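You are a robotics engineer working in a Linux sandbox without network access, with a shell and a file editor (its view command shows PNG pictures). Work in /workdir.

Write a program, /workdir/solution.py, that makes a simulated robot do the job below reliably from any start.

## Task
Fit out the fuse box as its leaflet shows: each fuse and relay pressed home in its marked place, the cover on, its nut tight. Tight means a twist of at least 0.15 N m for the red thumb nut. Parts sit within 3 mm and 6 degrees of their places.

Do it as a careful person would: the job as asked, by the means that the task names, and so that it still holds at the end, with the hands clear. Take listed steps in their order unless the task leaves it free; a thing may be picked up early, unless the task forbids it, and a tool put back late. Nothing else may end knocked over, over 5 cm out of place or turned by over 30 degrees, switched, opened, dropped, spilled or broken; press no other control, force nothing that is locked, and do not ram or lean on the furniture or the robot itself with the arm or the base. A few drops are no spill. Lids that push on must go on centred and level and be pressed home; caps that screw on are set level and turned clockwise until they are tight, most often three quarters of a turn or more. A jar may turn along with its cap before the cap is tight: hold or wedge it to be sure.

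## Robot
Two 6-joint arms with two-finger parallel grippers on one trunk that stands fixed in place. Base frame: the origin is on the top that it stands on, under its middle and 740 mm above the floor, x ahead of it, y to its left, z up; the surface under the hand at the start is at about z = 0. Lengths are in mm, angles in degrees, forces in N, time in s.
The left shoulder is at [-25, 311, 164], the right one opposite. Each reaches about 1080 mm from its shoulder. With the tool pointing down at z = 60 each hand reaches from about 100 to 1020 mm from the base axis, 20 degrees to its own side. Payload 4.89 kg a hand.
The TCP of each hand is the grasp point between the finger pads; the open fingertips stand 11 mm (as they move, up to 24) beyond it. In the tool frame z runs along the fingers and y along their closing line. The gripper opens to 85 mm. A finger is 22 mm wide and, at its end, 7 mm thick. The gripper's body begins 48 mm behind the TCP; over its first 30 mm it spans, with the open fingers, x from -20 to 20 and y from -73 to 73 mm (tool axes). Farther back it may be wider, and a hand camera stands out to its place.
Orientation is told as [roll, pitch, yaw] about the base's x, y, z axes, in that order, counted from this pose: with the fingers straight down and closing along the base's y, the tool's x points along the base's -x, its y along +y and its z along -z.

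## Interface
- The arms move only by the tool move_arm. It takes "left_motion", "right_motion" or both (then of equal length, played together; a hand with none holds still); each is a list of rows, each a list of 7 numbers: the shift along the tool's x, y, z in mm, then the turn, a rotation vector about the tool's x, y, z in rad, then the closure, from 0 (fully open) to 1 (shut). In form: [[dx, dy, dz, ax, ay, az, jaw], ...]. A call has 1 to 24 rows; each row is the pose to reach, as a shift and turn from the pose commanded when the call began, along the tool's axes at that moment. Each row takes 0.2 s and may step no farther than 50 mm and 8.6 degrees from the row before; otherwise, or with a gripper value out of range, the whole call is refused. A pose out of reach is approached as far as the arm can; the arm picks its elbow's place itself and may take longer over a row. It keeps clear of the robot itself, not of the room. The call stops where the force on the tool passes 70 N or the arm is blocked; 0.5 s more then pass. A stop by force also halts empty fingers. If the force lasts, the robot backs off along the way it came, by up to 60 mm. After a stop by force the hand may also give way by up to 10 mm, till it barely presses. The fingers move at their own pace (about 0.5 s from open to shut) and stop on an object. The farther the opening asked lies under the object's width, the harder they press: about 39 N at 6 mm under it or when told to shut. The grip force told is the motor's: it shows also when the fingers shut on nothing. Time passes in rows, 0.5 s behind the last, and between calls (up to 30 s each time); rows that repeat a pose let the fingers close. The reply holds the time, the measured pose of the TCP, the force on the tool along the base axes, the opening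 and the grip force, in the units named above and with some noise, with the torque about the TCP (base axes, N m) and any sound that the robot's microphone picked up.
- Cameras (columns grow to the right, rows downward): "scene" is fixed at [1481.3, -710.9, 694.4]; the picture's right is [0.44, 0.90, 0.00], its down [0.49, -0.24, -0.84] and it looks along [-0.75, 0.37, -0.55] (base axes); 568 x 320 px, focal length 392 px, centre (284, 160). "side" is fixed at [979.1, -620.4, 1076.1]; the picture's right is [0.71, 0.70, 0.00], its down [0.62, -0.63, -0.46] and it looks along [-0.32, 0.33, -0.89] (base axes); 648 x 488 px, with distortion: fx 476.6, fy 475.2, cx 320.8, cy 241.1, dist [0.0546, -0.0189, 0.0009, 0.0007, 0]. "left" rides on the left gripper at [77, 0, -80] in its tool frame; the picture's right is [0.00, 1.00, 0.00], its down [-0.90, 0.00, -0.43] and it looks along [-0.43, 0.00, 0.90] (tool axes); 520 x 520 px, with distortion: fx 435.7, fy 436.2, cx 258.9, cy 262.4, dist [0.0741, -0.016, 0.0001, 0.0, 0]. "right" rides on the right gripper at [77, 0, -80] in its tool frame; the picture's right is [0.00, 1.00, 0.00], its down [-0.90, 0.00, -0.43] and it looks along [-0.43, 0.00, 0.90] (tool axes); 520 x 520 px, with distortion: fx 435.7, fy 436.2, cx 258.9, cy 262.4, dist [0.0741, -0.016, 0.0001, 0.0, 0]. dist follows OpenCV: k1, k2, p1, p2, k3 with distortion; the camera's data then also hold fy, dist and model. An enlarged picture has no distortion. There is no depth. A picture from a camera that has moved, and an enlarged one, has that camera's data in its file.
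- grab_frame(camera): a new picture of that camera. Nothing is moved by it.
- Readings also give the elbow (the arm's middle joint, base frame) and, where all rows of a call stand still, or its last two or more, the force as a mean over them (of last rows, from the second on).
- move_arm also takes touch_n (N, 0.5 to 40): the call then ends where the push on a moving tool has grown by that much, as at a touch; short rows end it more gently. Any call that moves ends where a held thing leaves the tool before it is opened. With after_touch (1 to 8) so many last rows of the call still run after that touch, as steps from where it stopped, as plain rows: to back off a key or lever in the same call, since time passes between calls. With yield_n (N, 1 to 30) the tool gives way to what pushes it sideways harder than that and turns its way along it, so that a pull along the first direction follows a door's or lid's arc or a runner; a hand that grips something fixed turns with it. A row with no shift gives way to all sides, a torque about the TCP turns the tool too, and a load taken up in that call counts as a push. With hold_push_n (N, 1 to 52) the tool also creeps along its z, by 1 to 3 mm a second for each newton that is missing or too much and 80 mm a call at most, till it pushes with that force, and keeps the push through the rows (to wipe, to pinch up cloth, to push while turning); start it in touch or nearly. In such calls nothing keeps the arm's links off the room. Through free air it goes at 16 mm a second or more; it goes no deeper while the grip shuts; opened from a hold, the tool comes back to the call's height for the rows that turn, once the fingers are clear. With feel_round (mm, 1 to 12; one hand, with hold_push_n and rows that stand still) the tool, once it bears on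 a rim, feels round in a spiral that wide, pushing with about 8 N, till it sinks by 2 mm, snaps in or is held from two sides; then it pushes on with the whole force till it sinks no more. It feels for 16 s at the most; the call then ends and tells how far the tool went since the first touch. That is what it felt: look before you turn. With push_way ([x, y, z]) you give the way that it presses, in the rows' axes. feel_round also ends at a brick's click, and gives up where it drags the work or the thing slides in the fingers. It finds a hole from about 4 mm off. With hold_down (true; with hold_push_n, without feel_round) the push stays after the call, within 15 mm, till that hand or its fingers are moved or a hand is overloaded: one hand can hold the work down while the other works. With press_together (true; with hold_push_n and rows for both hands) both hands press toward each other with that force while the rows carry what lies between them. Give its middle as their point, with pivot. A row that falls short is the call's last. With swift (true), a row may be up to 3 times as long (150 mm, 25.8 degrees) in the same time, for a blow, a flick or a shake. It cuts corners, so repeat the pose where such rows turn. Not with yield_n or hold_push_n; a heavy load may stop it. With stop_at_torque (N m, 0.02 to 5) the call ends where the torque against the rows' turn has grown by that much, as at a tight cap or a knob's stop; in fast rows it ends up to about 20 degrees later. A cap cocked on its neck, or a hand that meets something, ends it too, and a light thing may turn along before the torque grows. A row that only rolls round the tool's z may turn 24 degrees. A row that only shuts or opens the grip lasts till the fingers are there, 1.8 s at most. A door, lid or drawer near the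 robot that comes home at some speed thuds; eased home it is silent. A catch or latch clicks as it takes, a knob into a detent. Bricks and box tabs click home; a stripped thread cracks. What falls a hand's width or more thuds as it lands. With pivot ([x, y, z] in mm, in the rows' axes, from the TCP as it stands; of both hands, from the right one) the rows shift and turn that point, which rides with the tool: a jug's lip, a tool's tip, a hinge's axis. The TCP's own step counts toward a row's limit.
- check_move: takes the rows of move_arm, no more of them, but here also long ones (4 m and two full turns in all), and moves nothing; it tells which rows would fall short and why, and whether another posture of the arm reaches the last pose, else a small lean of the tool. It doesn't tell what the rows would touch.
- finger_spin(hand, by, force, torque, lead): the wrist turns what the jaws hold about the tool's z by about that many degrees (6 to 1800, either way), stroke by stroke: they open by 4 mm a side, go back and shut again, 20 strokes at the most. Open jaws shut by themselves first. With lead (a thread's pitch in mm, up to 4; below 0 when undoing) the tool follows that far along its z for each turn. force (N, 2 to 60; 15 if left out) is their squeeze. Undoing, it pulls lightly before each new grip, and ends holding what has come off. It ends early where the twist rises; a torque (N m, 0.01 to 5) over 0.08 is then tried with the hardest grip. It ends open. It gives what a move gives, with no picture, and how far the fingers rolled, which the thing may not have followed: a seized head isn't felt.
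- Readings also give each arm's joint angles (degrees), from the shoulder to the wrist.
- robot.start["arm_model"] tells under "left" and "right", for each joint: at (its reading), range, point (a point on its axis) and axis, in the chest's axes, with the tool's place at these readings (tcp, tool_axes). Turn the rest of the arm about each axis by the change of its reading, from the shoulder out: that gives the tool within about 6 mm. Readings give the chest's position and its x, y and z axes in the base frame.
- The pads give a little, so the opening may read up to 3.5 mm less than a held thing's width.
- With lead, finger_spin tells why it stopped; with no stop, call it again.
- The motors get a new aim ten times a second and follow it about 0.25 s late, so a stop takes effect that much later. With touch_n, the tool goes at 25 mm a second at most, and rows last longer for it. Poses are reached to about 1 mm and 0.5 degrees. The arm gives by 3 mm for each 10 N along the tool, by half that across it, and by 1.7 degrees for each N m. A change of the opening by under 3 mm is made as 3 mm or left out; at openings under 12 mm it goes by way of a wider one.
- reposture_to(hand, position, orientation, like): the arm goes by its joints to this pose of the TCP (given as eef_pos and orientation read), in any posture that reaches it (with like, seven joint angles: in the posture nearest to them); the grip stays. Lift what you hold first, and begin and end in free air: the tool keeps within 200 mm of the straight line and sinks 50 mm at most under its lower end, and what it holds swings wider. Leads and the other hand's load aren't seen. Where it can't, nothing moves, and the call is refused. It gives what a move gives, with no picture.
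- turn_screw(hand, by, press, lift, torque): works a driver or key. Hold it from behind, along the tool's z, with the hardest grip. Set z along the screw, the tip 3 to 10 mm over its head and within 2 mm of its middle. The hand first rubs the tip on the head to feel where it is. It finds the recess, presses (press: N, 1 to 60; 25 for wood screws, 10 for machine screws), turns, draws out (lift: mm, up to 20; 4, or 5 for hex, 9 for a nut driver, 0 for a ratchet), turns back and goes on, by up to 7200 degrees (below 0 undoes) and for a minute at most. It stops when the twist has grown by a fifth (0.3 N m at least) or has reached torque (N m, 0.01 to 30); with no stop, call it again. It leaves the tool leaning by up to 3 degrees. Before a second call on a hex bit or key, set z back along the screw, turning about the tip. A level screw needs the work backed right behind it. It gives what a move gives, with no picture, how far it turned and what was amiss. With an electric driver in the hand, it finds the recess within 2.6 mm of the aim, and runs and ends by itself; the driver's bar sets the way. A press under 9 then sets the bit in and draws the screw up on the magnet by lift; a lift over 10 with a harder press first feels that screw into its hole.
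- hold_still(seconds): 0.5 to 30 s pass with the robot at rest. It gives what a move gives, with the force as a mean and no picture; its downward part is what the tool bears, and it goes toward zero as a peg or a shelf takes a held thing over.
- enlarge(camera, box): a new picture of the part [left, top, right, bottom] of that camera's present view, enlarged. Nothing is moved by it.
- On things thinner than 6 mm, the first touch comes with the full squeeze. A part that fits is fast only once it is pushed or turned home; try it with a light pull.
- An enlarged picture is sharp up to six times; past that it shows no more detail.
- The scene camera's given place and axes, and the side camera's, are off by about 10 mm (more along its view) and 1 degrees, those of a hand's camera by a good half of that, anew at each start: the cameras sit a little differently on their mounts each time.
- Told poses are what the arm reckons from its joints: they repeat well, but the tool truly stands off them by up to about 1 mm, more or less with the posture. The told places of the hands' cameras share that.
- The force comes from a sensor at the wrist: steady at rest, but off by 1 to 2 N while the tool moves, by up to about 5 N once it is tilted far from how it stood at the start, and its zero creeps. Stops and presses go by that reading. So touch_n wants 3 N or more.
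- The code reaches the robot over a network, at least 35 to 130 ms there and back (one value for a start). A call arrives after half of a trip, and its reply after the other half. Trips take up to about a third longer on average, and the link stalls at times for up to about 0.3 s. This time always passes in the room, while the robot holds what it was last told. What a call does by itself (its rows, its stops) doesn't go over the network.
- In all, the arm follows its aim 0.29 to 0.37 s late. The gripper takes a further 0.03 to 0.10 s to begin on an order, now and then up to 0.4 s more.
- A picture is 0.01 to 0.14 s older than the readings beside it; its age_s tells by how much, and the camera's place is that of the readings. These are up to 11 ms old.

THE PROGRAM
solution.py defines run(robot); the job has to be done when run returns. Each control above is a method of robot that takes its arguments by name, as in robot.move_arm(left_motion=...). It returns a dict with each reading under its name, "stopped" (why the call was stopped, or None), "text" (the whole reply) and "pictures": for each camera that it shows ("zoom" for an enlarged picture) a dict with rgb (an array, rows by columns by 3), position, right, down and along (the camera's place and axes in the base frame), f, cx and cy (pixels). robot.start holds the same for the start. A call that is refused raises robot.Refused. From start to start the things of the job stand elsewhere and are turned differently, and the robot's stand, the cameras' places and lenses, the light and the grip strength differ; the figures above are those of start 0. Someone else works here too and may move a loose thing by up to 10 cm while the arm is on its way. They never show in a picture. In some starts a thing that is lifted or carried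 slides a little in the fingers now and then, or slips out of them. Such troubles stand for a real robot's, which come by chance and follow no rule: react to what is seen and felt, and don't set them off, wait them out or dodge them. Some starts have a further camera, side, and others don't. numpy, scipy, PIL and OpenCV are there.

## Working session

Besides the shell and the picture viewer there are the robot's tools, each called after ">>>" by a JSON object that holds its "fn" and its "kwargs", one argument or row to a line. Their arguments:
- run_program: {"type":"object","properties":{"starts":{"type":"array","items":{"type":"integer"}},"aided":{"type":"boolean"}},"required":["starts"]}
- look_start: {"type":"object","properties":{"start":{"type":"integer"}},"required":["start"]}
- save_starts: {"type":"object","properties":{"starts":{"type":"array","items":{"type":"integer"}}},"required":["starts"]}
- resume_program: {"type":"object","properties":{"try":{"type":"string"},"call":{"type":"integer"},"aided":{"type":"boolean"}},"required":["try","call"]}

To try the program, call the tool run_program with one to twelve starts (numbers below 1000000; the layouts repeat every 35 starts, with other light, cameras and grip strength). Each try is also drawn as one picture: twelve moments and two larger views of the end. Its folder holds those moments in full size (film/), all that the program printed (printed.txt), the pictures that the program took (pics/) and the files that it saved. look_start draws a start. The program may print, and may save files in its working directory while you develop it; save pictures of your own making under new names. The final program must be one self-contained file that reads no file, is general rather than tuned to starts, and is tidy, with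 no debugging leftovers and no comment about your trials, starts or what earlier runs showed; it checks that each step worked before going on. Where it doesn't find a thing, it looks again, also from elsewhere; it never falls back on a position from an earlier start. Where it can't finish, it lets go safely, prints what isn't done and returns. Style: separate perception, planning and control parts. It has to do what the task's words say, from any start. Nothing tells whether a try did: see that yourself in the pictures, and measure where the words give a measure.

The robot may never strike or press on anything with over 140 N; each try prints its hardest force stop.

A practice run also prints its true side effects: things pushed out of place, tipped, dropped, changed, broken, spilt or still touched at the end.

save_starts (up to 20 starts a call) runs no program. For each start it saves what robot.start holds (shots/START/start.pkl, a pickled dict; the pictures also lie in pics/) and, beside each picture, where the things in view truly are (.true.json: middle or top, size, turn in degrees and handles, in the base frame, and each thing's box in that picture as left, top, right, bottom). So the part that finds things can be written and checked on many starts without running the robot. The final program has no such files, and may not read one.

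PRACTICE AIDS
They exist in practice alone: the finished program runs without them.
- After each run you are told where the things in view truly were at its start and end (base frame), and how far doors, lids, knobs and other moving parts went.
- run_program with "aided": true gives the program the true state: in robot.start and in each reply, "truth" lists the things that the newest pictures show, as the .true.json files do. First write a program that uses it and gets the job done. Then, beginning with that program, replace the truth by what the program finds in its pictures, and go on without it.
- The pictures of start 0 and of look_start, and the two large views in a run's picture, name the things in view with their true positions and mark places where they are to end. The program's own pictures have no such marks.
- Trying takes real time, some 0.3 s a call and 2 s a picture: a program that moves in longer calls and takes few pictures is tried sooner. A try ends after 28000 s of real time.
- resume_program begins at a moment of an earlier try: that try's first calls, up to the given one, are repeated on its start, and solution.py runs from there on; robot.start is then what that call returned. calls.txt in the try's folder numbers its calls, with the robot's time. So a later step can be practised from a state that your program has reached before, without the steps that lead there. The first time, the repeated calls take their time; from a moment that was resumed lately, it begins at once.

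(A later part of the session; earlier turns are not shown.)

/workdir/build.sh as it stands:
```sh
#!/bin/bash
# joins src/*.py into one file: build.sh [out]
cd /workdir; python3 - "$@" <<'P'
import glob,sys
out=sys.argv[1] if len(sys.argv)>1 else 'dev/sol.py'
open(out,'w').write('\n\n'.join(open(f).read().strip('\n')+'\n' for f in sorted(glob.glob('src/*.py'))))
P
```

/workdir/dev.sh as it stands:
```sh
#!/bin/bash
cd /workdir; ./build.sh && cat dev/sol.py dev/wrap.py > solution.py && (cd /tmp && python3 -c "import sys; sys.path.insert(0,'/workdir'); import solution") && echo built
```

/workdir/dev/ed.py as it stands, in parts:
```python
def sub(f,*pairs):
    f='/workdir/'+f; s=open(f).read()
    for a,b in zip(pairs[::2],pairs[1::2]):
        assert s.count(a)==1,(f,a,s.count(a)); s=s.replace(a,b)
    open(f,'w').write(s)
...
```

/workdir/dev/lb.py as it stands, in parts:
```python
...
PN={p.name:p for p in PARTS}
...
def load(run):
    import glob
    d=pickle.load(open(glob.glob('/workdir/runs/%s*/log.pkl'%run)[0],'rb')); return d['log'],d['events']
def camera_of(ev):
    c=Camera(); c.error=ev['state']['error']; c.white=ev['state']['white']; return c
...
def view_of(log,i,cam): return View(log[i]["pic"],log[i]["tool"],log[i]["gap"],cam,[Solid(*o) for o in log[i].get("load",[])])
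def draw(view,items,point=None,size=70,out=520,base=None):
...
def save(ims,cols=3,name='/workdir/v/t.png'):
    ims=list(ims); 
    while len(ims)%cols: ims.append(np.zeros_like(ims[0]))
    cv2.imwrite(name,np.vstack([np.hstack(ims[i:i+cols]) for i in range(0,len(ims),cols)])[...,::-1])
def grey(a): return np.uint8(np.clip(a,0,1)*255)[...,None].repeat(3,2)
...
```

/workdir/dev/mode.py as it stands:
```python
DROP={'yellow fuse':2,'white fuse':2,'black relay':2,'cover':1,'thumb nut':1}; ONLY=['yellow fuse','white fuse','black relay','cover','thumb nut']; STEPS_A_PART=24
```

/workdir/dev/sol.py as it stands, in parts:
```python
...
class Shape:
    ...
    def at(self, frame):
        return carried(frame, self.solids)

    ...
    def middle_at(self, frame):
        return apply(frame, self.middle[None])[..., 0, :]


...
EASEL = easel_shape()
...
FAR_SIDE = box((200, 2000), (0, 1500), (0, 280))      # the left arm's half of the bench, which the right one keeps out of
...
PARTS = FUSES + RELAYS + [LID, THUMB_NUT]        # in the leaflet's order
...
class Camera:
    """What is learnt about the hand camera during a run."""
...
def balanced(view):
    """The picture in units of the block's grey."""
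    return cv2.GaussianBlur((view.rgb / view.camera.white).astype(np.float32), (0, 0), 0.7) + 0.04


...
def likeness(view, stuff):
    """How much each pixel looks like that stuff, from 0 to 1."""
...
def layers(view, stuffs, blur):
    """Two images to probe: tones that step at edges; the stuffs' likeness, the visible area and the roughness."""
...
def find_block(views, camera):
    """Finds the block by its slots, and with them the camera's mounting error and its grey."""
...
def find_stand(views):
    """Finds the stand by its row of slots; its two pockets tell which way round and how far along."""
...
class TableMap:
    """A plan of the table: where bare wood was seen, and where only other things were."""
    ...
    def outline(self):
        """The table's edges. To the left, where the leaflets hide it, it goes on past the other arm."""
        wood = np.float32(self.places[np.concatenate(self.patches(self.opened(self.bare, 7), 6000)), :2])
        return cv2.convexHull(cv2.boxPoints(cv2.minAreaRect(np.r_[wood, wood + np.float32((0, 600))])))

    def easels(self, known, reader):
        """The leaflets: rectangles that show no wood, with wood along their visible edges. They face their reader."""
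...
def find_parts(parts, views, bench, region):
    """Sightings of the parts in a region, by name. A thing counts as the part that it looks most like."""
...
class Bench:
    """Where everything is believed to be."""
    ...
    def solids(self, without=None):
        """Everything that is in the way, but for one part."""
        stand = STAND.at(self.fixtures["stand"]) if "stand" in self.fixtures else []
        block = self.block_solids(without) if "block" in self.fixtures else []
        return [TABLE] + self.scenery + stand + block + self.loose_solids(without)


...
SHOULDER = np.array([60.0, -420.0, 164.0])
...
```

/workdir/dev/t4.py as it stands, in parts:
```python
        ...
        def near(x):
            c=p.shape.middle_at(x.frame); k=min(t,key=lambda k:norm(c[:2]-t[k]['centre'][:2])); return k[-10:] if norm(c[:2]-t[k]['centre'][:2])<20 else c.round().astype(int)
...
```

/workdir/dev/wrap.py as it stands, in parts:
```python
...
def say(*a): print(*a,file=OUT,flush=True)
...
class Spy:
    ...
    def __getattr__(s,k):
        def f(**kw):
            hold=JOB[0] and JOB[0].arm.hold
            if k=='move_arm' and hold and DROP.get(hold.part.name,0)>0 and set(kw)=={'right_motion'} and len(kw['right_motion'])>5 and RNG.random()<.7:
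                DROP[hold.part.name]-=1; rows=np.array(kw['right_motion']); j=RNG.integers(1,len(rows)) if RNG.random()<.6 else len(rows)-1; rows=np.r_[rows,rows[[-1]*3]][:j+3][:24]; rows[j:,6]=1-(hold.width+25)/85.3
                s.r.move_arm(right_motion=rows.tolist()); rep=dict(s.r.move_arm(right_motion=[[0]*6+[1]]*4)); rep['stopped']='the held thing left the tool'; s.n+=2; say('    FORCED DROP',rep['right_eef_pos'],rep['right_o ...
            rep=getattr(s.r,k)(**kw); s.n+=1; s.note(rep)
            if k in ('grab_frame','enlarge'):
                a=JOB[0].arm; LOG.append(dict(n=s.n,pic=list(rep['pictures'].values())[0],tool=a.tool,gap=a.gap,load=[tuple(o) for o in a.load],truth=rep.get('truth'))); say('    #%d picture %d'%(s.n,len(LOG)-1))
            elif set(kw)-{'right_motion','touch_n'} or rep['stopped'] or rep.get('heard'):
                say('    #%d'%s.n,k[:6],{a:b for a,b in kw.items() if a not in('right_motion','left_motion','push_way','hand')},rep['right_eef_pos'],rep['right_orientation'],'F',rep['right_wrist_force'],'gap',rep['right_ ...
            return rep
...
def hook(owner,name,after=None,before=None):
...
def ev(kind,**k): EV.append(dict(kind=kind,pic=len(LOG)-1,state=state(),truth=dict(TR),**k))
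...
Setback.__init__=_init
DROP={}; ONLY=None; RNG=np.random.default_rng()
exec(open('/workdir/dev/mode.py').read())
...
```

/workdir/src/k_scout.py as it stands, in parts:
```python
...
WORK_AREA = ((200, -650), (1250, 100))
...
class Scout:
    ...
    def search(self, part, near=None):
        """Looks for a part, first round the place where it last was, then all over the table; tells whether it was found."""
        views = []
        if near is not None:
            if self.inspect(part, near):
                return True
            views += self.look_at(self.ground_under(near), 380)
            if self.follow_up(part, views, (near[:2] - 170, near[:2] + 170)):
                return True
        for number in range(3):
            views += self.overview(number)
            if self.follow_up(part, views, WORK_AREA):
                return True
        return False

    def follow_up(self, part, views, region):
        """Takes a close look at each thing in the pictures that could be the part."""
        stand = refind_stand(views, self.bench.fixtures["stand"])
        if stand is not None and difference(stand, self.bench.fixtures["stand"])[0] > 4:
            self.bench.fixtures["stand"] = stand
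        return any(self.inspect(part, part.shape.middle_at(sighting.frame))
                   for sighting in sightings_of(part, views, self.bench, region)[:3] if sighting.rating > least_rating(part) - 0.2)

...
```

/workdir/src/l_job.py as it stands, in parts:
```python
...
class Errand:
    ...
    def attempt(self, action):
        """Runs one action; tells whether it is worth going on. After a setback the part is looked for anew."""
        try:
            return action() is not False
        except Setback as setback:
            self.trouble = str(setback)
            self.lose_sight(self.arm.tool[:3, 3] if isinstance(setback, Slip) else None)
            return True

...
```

```bash
cd /workdir; cat dev/tr.sh; dev/tr.sh 025_start19 "== black" 60 | cut -c1-200
```

```text
#!/bin/bash
# tr.sh run [from-regex] [n]
f=$(ls /workdir/runs/$1*/trace.txt | head -1)
awk -v p="${2:-.}" '$0~p{s=1} s' $f | grep -v '^    #[0-9]* picture' | sed -e "s/move_a //; s/{'touch_n': \([0-9]*\).0}/T\1/" | cut -c1-${W:-190} | head -${3:-60}
== black relay
 grasp e30 ('lean 30', array([17.8,  0. , 18.4]), 27.8) 1.1s
  refit e31 0.55 moved 3.6/0.2 err [0.6 4.1 0. ] yaw -0.2 tilt 90.0/90
  !! SETBACK it isn't where it was
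  found black relay 1.16 [ 778.4 -444.3   14. ] err [1.6 0.3 0. ] yaw -0.5 tilt 90.0/90
  find e32 1s missing []
 grasp e33 ('lean 30', array([17.8,  0. , 18.4]), 27.8) 1.0s
  refit e34 0.55 moved 3.5/0.7 err [0.8 3.7 0. ] yaw 0.2 tilt 90.0/90
    FORCED DROP [777.0, -438.7, 78.4] [0.0, -29.8, -77.6] 0.0
      SLID #169 [-1.9 -0.4 19.8] -> [22.1 -0.5 61.6] at [777.0, -438.7, 78.4] t 327.3
  !! SETBACK it slipped out of the fingers
  found black relay 1.18 [ 779.3 -444.2   14. ] err [1.4 0.5 0. ] yaw 9.2 tilt 90.0/90
  find e35 1s missing []
 grasp e36 ('lean 30', array([17.8, -0. , 18.4]), 27.8) 1.0s
  refit e37 0.55 moved 3.3/0.2 err [1.  3.8 0. ] yaw 9.5 tilt 90.0/90
  !! SETBACK it isn't where it was
  found black relay 1.18 [ 779.4 -444.1   14. ] err [1.6 0.5 0. ] yaw 9.2 tilt 90.0/90
  find e38 1s missing []
 grasp e39 ('lean 30', array([17.8, -0. , 18.4]), 27.8) 1.0s
  refit e40 0.55 moved 3.7/0.1 err [0.7 4.1 0. ] yaw 9.1 tilt 90.0/90
    FORCED DROP [778.2, -438.9, 91.7] [-0.1, -30.1, -77.7] 0.0
      SLID #191 [-0.2  0.2 21.4] -> [41.  -1.6 66.1] at [778.2, -438.9, 91.7] t 366.2
  !! SETBACK it slipped out of the fingers
  found black relay 1.14 [ 776.5 -430.8   14. ] err [1.7 0.8 0. ] yaw 12.1 tilt 90.0/90
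  find e41 1s missing []
 grasp e42 ('lean 30', array([17.8,  0. , 18.4]), 27.8) 1.1s
  refit e43 0.55 moved 3.5/0.3 err [1.  4.2 0. ] yaw 12.3 tilt 90.0/90
  !! SETBACK it isn't where it was
  found black relay 1.16 [ 776.6 -430.9   14. ] err [1.7 0.8 0. ] yaw 12.2 tilt 90.0/90
  find e44 1s missing []
 grasp e45 ('lean 30', array([17.8,  0. , 18.4]), 27.8) 1.1s
  refit e46 0.55 moved 3.3/0.0 err [1. 4. 0.] yaw 12.3 tilt 90.0/90
 goal e47 (1, array([-25.,   0.,  29.])) 0.4s
  slots due 0 seen None
  check e48 True stand [ 649.1 -314.3] -0.10 ([648.0, -315.0], 0.0)
    #219 T4 [642.4, -314.8, 47.6] [0.0, 59.9, 0.0] F [0.3, -0.1, 0.5] gap 27.9 the force
  touch at +0.1 [-0.1 -0.5]
 grasp e49 ('lean 0', array([ 0. ,  0. , 31.8]), 27.8) 0.6s
  refit e50 0.94 moved 1.2/0.1 err [ 1.3  0.8 -0.5] yaw 0.0 tilt 0.0/0
 goal e51 (0, array([-40.,  22.,  34.])) 0.1s
  slots due 10 seen (11, 0.8)
  check e52 True block [ 851.6 -241.2] -3.26 ([850.0, -242.0], -3.0)
    #237 T4 [812.3, -216.9, 76.2] [-0.6, 0.1, -93.3] F [-1.7, -0.8, -0.4] gap 27.9 the force
  touch at +10.4 [-0.6 -0.2]
    #238 {'hold_push_n': 26, 'feel_round': 4} [811.8, -216.4, 65.9] [0.1, 0.1, -93.3] F [-0.4, -0.4, 0.8] gap 27.9 it sank and bears again, or is held from [-0.3, 0.0, -7.5] snap
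  plugged True [-1.1  0.3  0.1]
  => True 16s [812.0, -218.0, 42.0]
== cover
 grasp e53 ('lean 38', array([-2.7, 10.1, 79.5]), 36.0) 0.6s
  refit e54 1.57 moved 0.7/0.8 err [ 0.8  1.3 -0.5] yaw -0.5 tilt 0.0/0
    FORCED DROP [1066.4, -265.3, 139.0] [0.1, 37.3, -156.4] 0.0
      SLID #249 [-20.2   0.4  41.8] -> [-56.3   0.3  89.1] at [1066.4, -265.3, 139.0] t 472.3
  !! SETBACK it slipped out of the fingers
  found cover 1.09 [1075.5 -260.9   60.2] err [ 0.5  1.1 -0.5] yaw -0.2 tilt 0.0/0
  find e55 3s missing []
 grasp e56 ('lean 38', array([-2.7, 10.1, 79.5]), 36.0) 0.5s
  refit e57 1.44 moved 0.5/0.3 err [ 0.6  1.6 -0.5] yaw -0.5 tilt 0.0/0
 goal e58 (0, array([ 0.,  0., 15.])) 0.1s
  slots due 0 seen None
  check e59 True block [ 851.6 -241.2] -3.26 ([850.0, -242.0], -3.0)
```

```bash
cd /workdir && dev/tr.sh 025_start20 "== black" 70 | cut -c1-200
```

```text
== black relay
 grasp e30 ('lean 30', array([17.8,  0. , 18.4]), 27.8) 0.9s
  refit e31 1.64 moved 1.8/0.0 err [0.6 3.3 0. ] yaw 0.3 tilt 90.0/90
 goal e32 (1, array([-25.,   0.,  29.])) 0.3s
    FORCED DROP [640.4, -314.1, 86.8] [-0.2, 60.2, -0.1] 0.0
      SLID #157 [ 1.8 -0.1 19.6] -> [-55.2  65.2  13.6] at [640.4, -314.1, 86.8] t 307.4
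  !! SETBACK it slipped out of the fingers
  found black relay 0.89 [ 659.9 -243.9   33.1] err [4.  5.3 6.6] yaw 101.1 tilt 177.5/90
  find e33 1s missing []
 grasp e34 ('lean 37', array([-12.4,  -0. ,  -2.8]), 27.8) 1.2s
  refit e35 0.92 moved 2.2/2.7 err [3.2 7.3 6.6] yaw 103.8 tilt 177.5/90
      TRUTH #168 black relay [656.0, -249.0, 32.0] -37.0 -> [658.0, -252.0, 32.0] -34.0 90 tcp [669.7, -248.2, 64.1] t 328.8
    #168 T4 [669.7, -248.2, 64.1] [2.8, -36.9, 142.2] F [1.1, -0.4, -1.8] gap 35.6 the force
  !! SETBACK the fingers met something on the way down
  found black relay 0.99 [ 661.  -243.8   32. ] err [-0.1  3.7  0. ] yaw -90.5 tilt 90.0/90
  find e36 1s missing []
 grasp e37 ('lean 30', array([ 0. , 17.8, 18.4]), 27.8) 0.9s
  refit e38 0.68 moved 1.6/0.9 err [-1.5  2.9  0. ] yaw -89.6 tilt 90.0/90
    FORCED DROP [662.5, -240.6, 109.8] [0.2, -29.9, -123.4] 0.0
      SLID #184 [-1.4  0.2 21.9] -> [28.2  0.  73.6] at [662.5, -240.6, 109.8] t 363.8
  !! SETBACK it slipped out of the fingers
  found black relay 0.71 [ 657.  -243.6   32. ] err [-2.   2.8 -0. ] yaw -92.5 tilt 90.0/90
  find e39 1s missing []
 grasp e40 ('lean 30', array([17.8,  0. , 18.4]), 27.8) 0.7s
  refit e41 0.68 moved 1.1/0.7 err [-1.4  3.6 -0. ] yaw -93.2 tilt 90.0/90
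      TRUTH #195 black relay [656.0, -251.0, 32.0] -31.0 -> [654.0, -249.0, 32.0] -34.0 90 tcp [660.7, -238.4, 51.0] t 381.6
 goal e42 (1, array([-25.,  92.,  29.])) 0.3s
  slots due 0 seen None
  check e43 True stand [ 647.8 -313.3] -0.00 ([647.0, -314.0], 0.0)
    #203 T4 [622.9, -239.9, 49.6] [-0.5, 60.1, -90.6] F [1.2, 0.5, -0.1] gap 27.9 the force
  touch at +2.2 [0.1 0.4]
 grasp e44 ('lean 0', array([-0. ,  0. , 31.8]), 27.8) 0.6s
  refit e45 1.17 moved 1.5/0.0 err [ 1.4  0.5 -0.5] yaw -90.0 tilt 0.0/0
 goal e46 (0, array([-40.,  22.,  34.])) 0.1s
  slots due 8 seen (10, 2.8)
  check e47 True block [ 852.1 -225.1] 3.41 ([853.0, -225.0], 3.0)
      SLID #219 [ 0.8  0.3 23.8] -> [ 0.6  0.4 26.6] at [810.6, -204.6, 85.6] t 425.3
    #222 T4 [811.2, -205.1, 79.1] [0.0, -0.1, -86.6] F [-0.3, -0.9, 0.5] gap 27.9 the force
  touch at +13.6 [0.3 0.2]
    #223 {'hold_push_n': 26, 'feel_round': 4} [812.4, -205.1, 79.2] [0.0, 0.3, -88.5] F [-2.0, 0.2, 6.8] gap 27.9  [1.2, 0.2, -0.2]
  !! SETBACK its blades didn't find their slots
  locate e48 1s 2 block [ 852.  -224.6] 3.38 ([853.0, -225.0], 3.0)
 goal e49 (0, array([-40.,  22.,  34.])) 0.1s
  slots due 7 seen (9, 2.3)
  check e50 True block [ 854.1 -225. ] 3.72 ([853.0, -225.0], 3.0)
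    #239 T4 [812.5, -205.2, 77.6] [-0.3, 0.4, 3.8] F [-0.5, -0.6, -0.4] gap 27.9 the force
  touch at +12.1 [-0.   0.4]
    #240 {'hold_push_n': 26, 'feel_round': 4} [812.7, -205.8, 67.8] [0.0, 0.7, 3.5] F [-0.8, -0.5, 1.4] gap 27.9 it sank and bears again, or is held from [0.2, -0.5, -7.6] snap
  plugged True [ 0.2 -0.2  2.3]
  => True 12s [811.0, -206.0, 42.0]
== cover
 grasp e51 ('lean 38', array([-0. , 10.4, 79.5]), 36.0) 0.5s
  refit e52 1.34 moved 1.7/0.0 err [ 1.3  0.7 -0.5] yaw -0.1 tilt 0.0/0
 goal e53 (0, array([ 0.,  0., 15.])) 0.1s
    FORCED DROP [854.9, -235.5, 191.4] [0.1, -37.5, 93.8] 0.0
      SLID #251 [20.5 -0.1 41.7] -> [ 78.8   2.  120.3] at [854.9, -235.5, 191.4] t 499.4
  !! SETBACK it slipped out of the fingers
  found cover 1.18 [ 851.8 -221.5   75.2] err [-0.2  3.5  0.5] yaw 0.3 tilt 0.0/0
  find e54 2s missing []
 grasp e55 ('lean 0', array([ 0. ,  0. , 77.4]), 36.0) 2.9s
  refit e56 1.37 moved 2.6/0.4 err [1.7 1.8 0.5] yaw -0.1 tilt 0.0/0
 goal e57 (0, array([ 0.,  0., 15.])) 0.1s
  slots due 0 seen None
  check e58 True block [ 854.1 -225. ] 3.72 ([852.0, -225.0], 3.0)
    #275 T4 [853.9, -224.5, 92.6] [0.0, -0.1, 48.2] F [0.4, 0.1, -1.1] gap 34.8 the force
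  touch at +0.0 [-0.2  0.5]
    #276 {'hold_push_n': 20} [853.8, -224.4, 92.5] [-0.1, -0.3, 48.3] F [-3.9, 0.8, 19.1] gap 34.8 
  close_cover [-0.3  0.6 -0.1]
  => True 7s [853.0, -226.0, 48.0]
  locate e59 2s 2 block [ 852.7 -223.1] 3.55 ([852.0, -225.0], 3.0)
```

```bash
cd /workdir && cat > dev/r16.py <<'E'
exec(open('/workdir/dev/lb.py').read())
ims=[]
for a in sys.argv[1:]:
    run,e=a.split(':'); log,E=load(run); ev=E[int(e)]; p=PN[ev['part']]; v=view_of(log,ev['pic'],camera_of(ev)); c=p.shape.middle_at(ev['frame'])
    print(a,ev['rating'],v.camera.white)
    ims+=[draw(v,[],c,90,400),draw(v,[(p.shape.at(ev['frame']),(255,255,0)),(p.shape.at(ev['result']),(0,255,0))],c,90,400),draw(v,[],c,90,400,grey(likeness(v,p.shape.body.stuff))),draw(v,[],c,90,400,grey(balanced(v).mean(-1)/1.5))]
save(ims,4)
E
python3 dev/r16.py 025_start19:31 025_start20:38 025_start20:31
```

```text
025_start19:31 0.550655620754552 [91.  85.5 81.5]
025_start20:38 0.6789985773228704 [91. 85. 78.]
025_start20:31 1.641447582695219 [91. 85. 78.]
```

View /workdir/v/t.png

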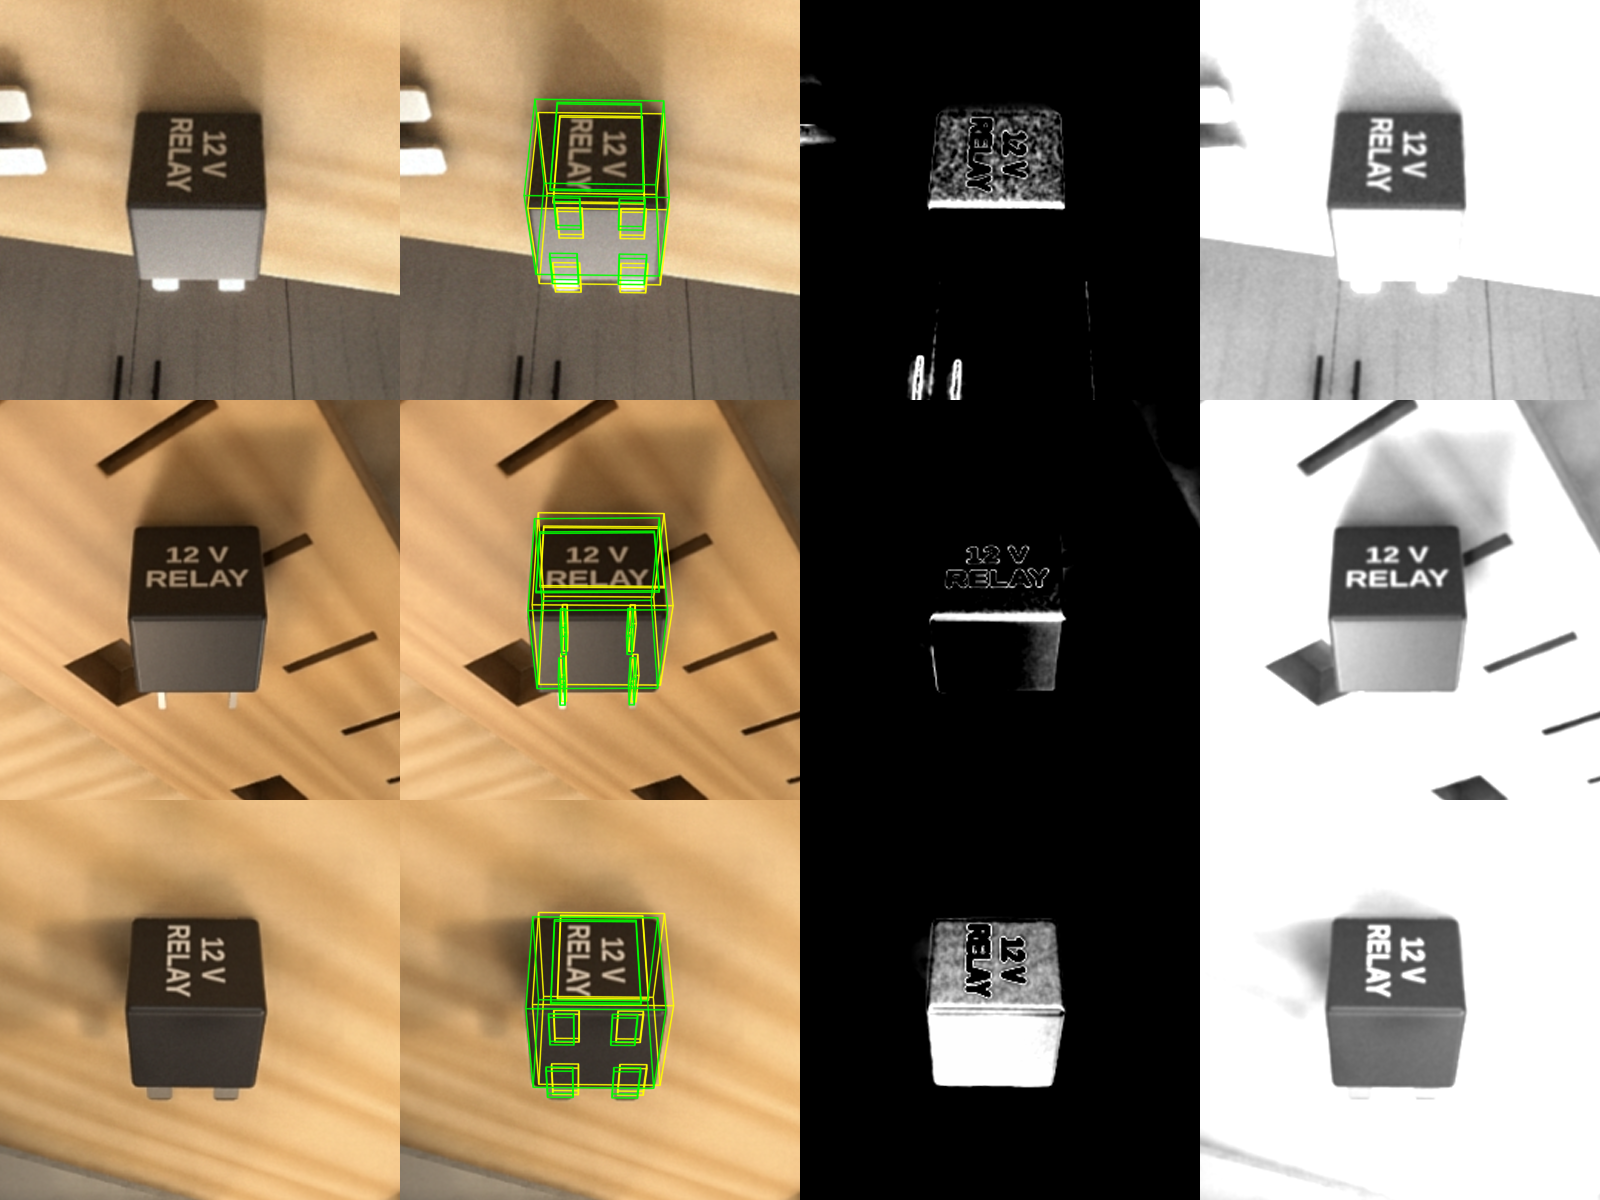

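```bash
cd /workdir && W=260 dev/tr.sh 025_start21 "== thumb" 60 | tail -22; grep -n finger_spin runs/025_start21/calls.txt | tail -5 | cut -c1-700; ls runs/025_start21
```

```text
  refit e75 1.30 moved 3.1/2.1 err [ 1.6  0.4 -0.3] yaw -91.3 tilt 90.0/90
 goal e76 (1, array([-25.,   0.,  18.])) 0.4s
  slots due 0 seen None
  check e77 True stand [ 648.8 -315.4] -0.20 ([648.0, -315.0], 0.0)
    #346 T4 [638.9, -315.3, 42.5] [-0.3, 67.4, -0.3] F [0.4, 0.1, -0.2] gap 27.6 the force
  touch at -1.7 [-0.2  0. ]
 grasp e78 ('lean 0', array([ 0. ,  0. , 28.6]), 27.4) 0.9s
  refit e79 1.41 moved 1.1/0.0 err [ 0.8 -0.6 -0.5] yaw -11.2 tilt 0.0/0
 goal e80 (0, array([ 0.,  0., 81.])) 0.2s
  slots due 0 seen None
  check e81 True block [ 878.1 -228. ] 0.23 ([877.0, -228.0], 0.0)
    #367 T4 [878.3, -228.4, 115.7] [0.0, 0.0, -15.2] F [-0.3, 0.0, 0.7] gap 27.9 the force
  touch at +5.8 [ 0.5 -0.4]
    #368 {'hold_push_n': 6, 'feel_round': 3} [878.2, -228.3, 115.6] [0.1, -0.4, -14.7] F [0.0, -0.1, 0.9] gap 27.9 it sank and bears again, or is held from [-0.2, 0.0, -0.1]
  set_nut [ 0.4 -0.3  5.7]
    #377 finger {'by': 720, 'force': 20, 'torque': 0.25, 'lead': 1.0} [876.4, -228.2, 106.9] [0.6, -0.4, -131.5] F [-0.3, -0.7, -0.3] gap 41.7  720.0
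    #378 finger {'by': 720, 'force': 20, 'torque': 0.25, 'lead': 1.0} [876.9, -227.9, 105.7] [-0.2, -0.7, -131.5] F [-0.5, -0.1, 0.6] gap 41.1  720.0
    #379 finger {'by': 720, 'force': 20, 'torque': 0.25, 'lead': 1.0} [876.6, -227.9, 104.9] [-0.2, -0.6, -131.5] F [-0.3, 0.3, -0.6] gap 41.1  720.0
    #380 finger {'by': 720, 'force': 20, 'torque': 0.25, 'lead': 1.0} [876.3, -227.9, 105.2] [-0.2, 1.0, 35.2] F [0.1, 0.0, -0.4] gap 41.1 the twist at the wrist rose to the torqu 1.0
  => True 10s [876.0, -228.0, 88.0]
calls 382 pictures 80 cpu 110
SUM ['yel:slipped out of the', 'yel:slipped out of the', "yel:the fingers didn't", 'whi:slipped out of the', 'whi:slipped out of the', 'bla:slipped out of the', 'bla:slipped out of the', 'bla:slipped out of the', 'bla:slipped out of the', 'cov:slipped out of t
377:377 751.0 s finger_spin
378:378 800.0 s finger_spin
379:379 850.5 s finger_spin
380:380 871.1 s finger_spin
calls.txt
film
film.png
log.pkl
pics
printed.txt
solution.py
trace.txt
```

```bash
cd /workdir && python3 - <<'E'
exec(open('dev/ed.py').read())
sub('dev/wrap.py',"[:(9 if 'changed by' in (rep['stopped'] or '') else 40)]","[:(9 if 'changed by' in (rep['stopped'] or '') else 400 if k=='finger_spin' else 40)]")
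sub('dev/wrap.py',"DROP={}; ONLY=None;","hook(Errand,'lose_sight',None,lambda e,*a:isinstance(sys.exc_info()[1],ValueError) and (say(traceback.format_exc()),SUM.append('VALUEERROR')))\nDROP={}; ONLY=None;")
sub('src/l_job.py','''        except Setback as setback:
            self.trouble = str(setback)
            self.lose_sight''','''        except (Setback, ValueError) as setback:      # the latter where a picture or a pose leaves nothing to work on
            self.trouble = str(setback)
            self.lose_sight''')
sub('src/k_scout.py','''            if self.follow_up(part, views, (near[:2] - 170, near[:2] + 170)):''','''            if views and self.follow_up(part, views, (near[:2] - 170, near[:2] + 170)):''',
'''            if self.follow_up(part, views, WORK_AREA):''','''            if views and self.follow_up(part, views, WORK_AREA):''')
E
echo "" > dev/mode.py; ./dev.sh
```

```text
built
```

>>> {"fn": "run_program", "kwargs": {
  "starts": [80,47,49,15,16,17,18,23,24,25],
  "aided": true
}}

```text
start 80: the simulator could not run this start; take another

start 47: the simulator could not run this start; take another

start 49: the simulator could not run this start; take another

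start 15: the simulator could not run this start; take another

start 16: the simulator could not run this start; take another

start 17: the simulator could not run this start; take another

start 18: the program ran to its end; ended at 1109 s after 419 calls; force stops 0; side effects: none; picture: runs/026_start18/film.png
truly, at the start (base frame, mm): fuse block middle [862.0, -224.0, 47.0], turned 0.0 degrees; clear fuse cover middle [1085.0, -298.0, 34.0], turned 89.0 degrees; large yellow fuse middle [988.0, -375.0, 4.0], turned 87.0 degrees; large green fuse middle [951.0, -438.0, 4.0], turned -28.0 degrees; large orange fuse middle [833.0, -449.0, 4.0], turned -13.0 degrees; large red fuse middle [830.0, -393.0, 4.0], turned -2.0 degrees; large blue fuse middle [768.0, -454.0, 4.0], turned -172.0 degrees; large white fuse middle [884.0, -429.0, 4.0], turned 98.0 degrees; black relay middle [510.0, -313.0, 14.0], turned -117.0 degrees; grey relay middle [763.0, -383.0, 14.0], turned -125.0 degrees; red thumb nut middle [894.0, -372.0, 8.0], turned 60.0 degrees; model boat leaflet middle [519.0, 30.0, 133.0], turned -90.0 degrees; cabin roof middle [372.0, 30.0, 21.0], turned -90.0 degrees; model water can middle [325.0, -403.0, 25.0], turned -90.0 degrees; roof rest middle [372.0, 30.0, 6.0], turned -90.0 degrees; mushroom vent middle [325.0, -351.0, 20.0], turned -90.0 degrees
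truly, at the end (base frame, mm): fuse block middle [860.0, -225.0, 47.0], turned 0.0 degrees; clear fuse cover middle [861.0, -226.0, 48.0], turned 180.0 degrees; large yellow fuse middle [793.0, -249.0, 39.0], turned 0.0 degrees; large green fuse middle [820.0, -250.0, 39.0], turned 0.0 degrees; large orange fuse middle [847.0, -250.0, 39.0], turned 0.0 degrees; large red fuse middle [874.0, -250.0, 39.0], turned 0.0 degrees; large blue fuse middle [901.0, -250.0, 39.0], turned 0.0 degrees; large white fuse middle [928.0, -250.0, 39.0], turned 0.0 degrees; black relay middle [820.0, -203.0, 42.0], turned 0.0 degrees; grey relay middle [900.0, -204.0, 42.0], turned 0.0 degrees; red thumb nut middle [860.0, -225.0, 88.0], turned 38.0 degrees; fuse stand middle [648.0, -314.0, 9.0], turned 0.0 degrees; model boat leaflet middle [519.0, 32.0, 133.0], turned -90.0 degrees; model water can middle [325.0, -403.0, 25.0], turned -90.0 degrees
truly, parts that move: kitchen scale tare button slides from 0 (shut) to 2 (open) mm: -0 at the start, -0 to -0 on the way, -0 at the end
slide

start 23: the simulator could not run this start; take another

start 24: the program ran to its end; ended at 1101 s after 445 calls; force stops 0; side effects: none; picture: runs/026_start24/film.png
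truly, at the start (base frame, mm): fuse block middle [866.0, -234.0, 47.0], turned 2.0 degrees; clear fuse cover middle [1074.0, -271.0, 34.0], turned 97.0 degrees; large yellow fuse middle [663.0, -152.0, 4.0], turned -94.0 degrees; large green fuse middle [793.0, -419.0, 4.0], turned 34.0 degrees; large orange fuse middle [519.0, -387.0, 4.0], turned -178.0 degrees; large red fuse middle [857.0, -432.0, 4.0], turned 132.0 degrees; large blue fuse middle [555.0, -242.0, 4.0], turned -29.0 degrees; large white fuse middle [922.0, -403.0, 4.0], turned 138.0 degrees; black relay middle [523.0, -302.0, 14.0], turned 34.0 degrees; grey relay middle [837.0, -357.0, 14.0], turned -42.0 degrees; red thumb nut middle [1094.0, -444.0, 8.0], turned 170.0 degrees; model boat leaflet middle [519.0, 30.0, 133.0], turned -90.0 degrees; cabin roof middle [372.0, 30.0, 21.0], turned -90.0 degrees; roof rest middle [372.0, 30.0, 6.0], turned -90.0 degrees; model hull middle [255.0, 30.0, 26.0], turned -90.0 degrees; model water can middle [325.0, -403.0, 25.0], turned -90.0 degrees
truly, at the end (base frame, mm): fuse block middle [865.0, -234.0, 47.0], turned 2.0 degrees; clear fuse cover middle [866.0, -234.0, 48.0], turned -178.0 degrees; large yellow fuse middle [799.0, -261.0, 39.0], turned 2.0 degrees; large green fuse middle [825.0, -260.0, 39.0], turned 2.0 degrees; large orange fuse middle [852.0, -258.0, 39.0], turned -178.0 degrees; large red fuse middle [879.0, -257.0, 39.0], turned 2.0 degrees; large blue fuse middle [906.0, -257.0, 39.0], turned 2.0 degrees; large white fuse middle [933.0, -256.0, 39.0], turned 2.0 degrees; black relay middle [824.0, -214.0, 42.0], turned 2.0 degrees; grey relay middle [904.0, -210.0, 42.0], turned 2.0 degrees; red thumb nut middle [865.0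, -234.0, 88.0], turned 158.0 degrees; fuse stand middle [648.0, -314.0, 9.0], turned 0.0 degrees; model boat leaflet middle [519.0, 30.0, 133.0], turned -90.0 degrees; model water can middle [325.0, -403.0, 25.0], turned -90.0 degrees
truly, parts that move: kitchen scale tare button slides from 0 (shut) to 2 (open) mm: -0 at the start, -0 to -0 on the way, -0 at the end

start 25: the simulator could not run this start; take another
```

```bash
cd /workdir; ls -la runs/026* | head -60; dmesg 2>/dev/null | tail -20; free -m; ps aux --sort=-rss | head -8 | cut -c1-200
```

```text
runs/026_start15:
total 136
drwxr-xr-x  4 agent agent   4096 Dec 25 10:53 .
drwxr-xr-x 69 agent agent   4096 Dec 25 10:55 ..
drwxr-xr-x  2 agent agent   4096 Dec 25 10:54 .link
drwxr-xr-x  2 agent agent   4096 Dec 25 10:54 pics
-rw-r--r--  1 agent agent      0 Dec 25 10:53 printed.txt
-rw-r--r--  1 agent agent 117206 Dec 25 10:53 solution.py
-rw-r--r--  1 agent agent    244 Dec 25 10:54 trace.txt

runs/026_start16:
total 136
drwxr-xr-x  4 agent agent   4096 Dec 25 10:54 .
drwxr-xr-x 69 agent agent   4096 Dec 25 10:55 ..
drwxr-xr-x  2 agent agent   4096 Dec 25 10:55 .link
drwxr-xr-x  2 agent agent   4096 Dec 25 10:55 pics
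-rw-r--r--  1 agent agent      0 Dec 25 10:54 printed.txt
-rw-r--r--  1 agent agent 117206 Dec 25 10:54 solution.py
-rw-r--r--  1 agent agent    245 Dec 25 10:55 trace.txt

runs/026_start17:
total 136
drwxr-xr-x  4 agent agent   4096 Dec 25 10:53 .
drwxr-xr-x 69 agent agent   4096 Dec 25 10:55 ..
drwxr-xr-x  2 agent agent   4096 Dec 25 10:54 .link
drwxr-xr-x  2 agent agent   4096 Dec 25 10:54 pics
-rw-r--r--  1 agent agent      0 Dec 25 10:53 printed.txt
-rw-r--r--  1 agent agent 117206 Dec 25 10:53 solution.py
-rw-r--r--  1 agent agent    244 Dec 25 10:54 trace.txt

runs/026_start18:
total 42556
drwxr-xr-x  4 agent agent     4096 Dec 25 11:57 .
drwxr-xr-x 69 agent agent     4096 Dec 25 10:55 ..
-rw-r--r--  1 agent agent     8752 Jan  1  1970 calls.txt
drwxr-xr-x  2 agent agent     4096 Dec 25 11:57 film
-rw-r--r--  1 agent agent  1711498 Jan  1  1970 film.png
-rw-r--r--  1 agent agent 41693711 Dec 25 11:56 log.pkl
drwxr-xr-x  2 agent agent     4096 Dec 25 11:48 pics
-rw-r--r--  1 agent agent        6 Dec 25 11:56 printed.txt
-rw-r--r--  1 agent agent   117206 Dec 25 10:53 solution.py
-rw-r--r--  1 agent agent    15017 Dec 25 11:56 trace.txt

runs/026_start23:
total 136
drwxr-xr-x  4 agent agent   4096 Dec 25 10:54 .
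drwxr-xr-x 69 agent agent   4096 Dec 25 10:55 ..
drwxr-xr-x  2 agent agent   4096 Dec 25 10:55 .link
drwxr-xr-x  2 agent agent   4096 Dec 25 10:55 pics
-rw-r--r--  1 agent agent      0 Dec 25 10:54 printed.txt
-rw-r--r--  1 agent agent 117206 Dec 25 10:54 solution.py
-rw-r--r--  1 agent agent    244 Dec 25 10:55 trace.txt

runs/026_start24:
total 45788
drwxr-xr-x  4 agent agent     4096 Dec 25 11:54 .
drwxr-xr-x 69 agent agent     4096 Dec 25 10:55 ..
-rw-r--r--  1 agent agent     9301 Jan  1  1970 calls.txt
drwxr-xr-x  2 agent agent     4096 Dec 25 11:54 film
-rw-r--r--  1 agent agent  1731603 Jan  1  1970 film.png
               total        used        free      shared  buff/cache   available
Mem:            3984         328        3658          13         222        3656
Swap:              0           0           0
USER       PID %CPU %MEM    VSZ   RSS TTY      STAT START   TIME COMMAND
root         1  0.3  0.3  66200 14248 ?        S<Ll 00:53   2:18 /process_api --firecracker-init --addr 0.0.0.0:2024 --max-ws-buffer-size 32768 --block-local-connections --log-vsock-port 5002 --contro
agent    14970  0.0  0.1   7112  4208 ?        R    11:57   0:00 ps aux --sort=-rss
agent    14972  0.0  0.0   7696  3448 ?        S    11:57   0:00 cut -c1-200
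agent    14961  0.0  0.0   6040  3268 ?        S    11:57   0:00 bash /dev/fd/3
agent    14971  0.0  0.0   7696  3224 ?        S    11:57   0:00 head -8
agent      445  0.0  0.0   6040  3204 ?        Ss   00:54   0:00 bash /dev/fd/3
```

```bash
cd /workdir && cat > dev/m2.py <<'E'
exec(open('/workdir/dev/lb.py').read())
import cProfile,pstats
log=pickle.load(open('/tmp/nine.pkl','rb')); cam=Camera(); V=[view_of(log,i,cam) for i in range(9)]
b=find_block(V,cam); s=find_stand(V)
B=Bench(); B.fixtures=dict(block=b,stand=s); M=TableMap(V,WORK_AREA); B.outline=M.outline()
B.scenery=[o for f in M.easels(B.solids()[1:],SHOULDER) for o in EASEL.at(f)]+[FAR_SIDE]
cProfile.run('r=find_parts(PARTS,V,B,WORK_AREA)','/tmp/prof'); pstats.Stats('/tmp/prof').sort_stats('cumtime').print_stats(18)
print(layers.cache_info(),likeness.cache_info(),balanced.cache_info())
E
python3 dev/m2.py | cut -c1-150 | grep -v '^$'; grep -h -E "^calls|locate|survey" runs/026_start{18,24}/trace.txt | cut -c1-100
```

```text
Fri Dec 25 12:03:15 2026    /tmp/prof
         6023624 function calls (6005636 primitive calls) in 64.628 seconds
   Ordered by: cumulative time
   List reduced from 262 to 18 due to restriction <18>
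   ncalls  tottime  percall  cumtime  percall filename:lineno(function)
        1    0.000    0.000   64.628   64.628 {built-in method builtins.exec}
        1    0.000    0.000   64.628   64.628 <string>:1(<module>)
        1    0.000    0.000   64.628   64.628 /tmp/sol_15019.py:965(find_parts)
       10    0.002    0.000   64.625    6.463 /tmp/sol_15019.py:957(sightings_of)
       76    0.017    0.000   62.071    0.817 /tmp/sol_15019.py:917(fit_part)
3274/3246    0.096    0.000   56.999    0.018 /tmp/sol_15019.py:559(rate)
     3331    0.049    0.000   56.902    0.017 {built-in method builtins.sum}
    13889    0.096    0.000   56.853    0.004 /tmp/sol_15019.py:563(<genexpr>)
    10622    6.199    0.001   56.757    0.005 /tmp/sol_15019.py:567(tally)
      265    0.285    0.001   47.423    0.179 /tmp/sol_15019.py:602(refine)
   333122   19.237    0.000   19.237    0.000 {method 'reduce' of 'numpy.ufunc' objects}
37002/19044    2.997    0.000   14.947    0.001 /tmp/sol_15019.py:202(first_hit)
    31866   10.065    0.000   14.172    0.000 /tmp/sol_15019.py:574(pixels)
    10622    0.507    0.000   12.767    0.001 /tmp/sol_15019.py:166(stand_free)
     5984    0.075    0.000   10.468    0.002 /tmp/sol_15019.py:88(piecewise)
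    17958    0.035    0.000    9.636    0.001 /tmp/sol_15019.py:206(<lambda>)
      486    1.215    0.003    8.510    0.018 /tmp/sol_15019.py:524(layers)
CacheInfo(hits=10136, misses=495, maxsize=14, currsize=14) CacheInfo(hits=995, misses=103, maxsize=30, currsize=30) CacheInfo(hits=724, misses=9, maxs
survey 192s cam [-2.   3.4 -4.4  0.3 -0.1  0. ] block [ 864.3 -223.1] 0.07 ([862.0, -224.0], 0.0) st
  locate e69 24s 2 block [ 864.4 -223.2] -0.01 ([863.0, -224.0], 0.0)
  locate e74 32s 2 block [ 862.9 -224.4] -0.27 ([861.0, -226.0], 0.0)
calls 419 pictures 51 cpu 282
survey 177s cam [-4.3  3.5 -0.1 -0.3  0.4 -0.1] block [ 866.2 -232.5] 2.47 ([866.0, -234.0], 2.0) st
  locate e78 24s 2 block [ 866.4 -232.8] 2.63 ([866.0, -234.0], 2.0)
  locate e83 30s 2 block [ 866.3 -232.6] 2.41 ([866.0, -234.0], 2.0)
calls 445 pictures 55 cpu 273
```

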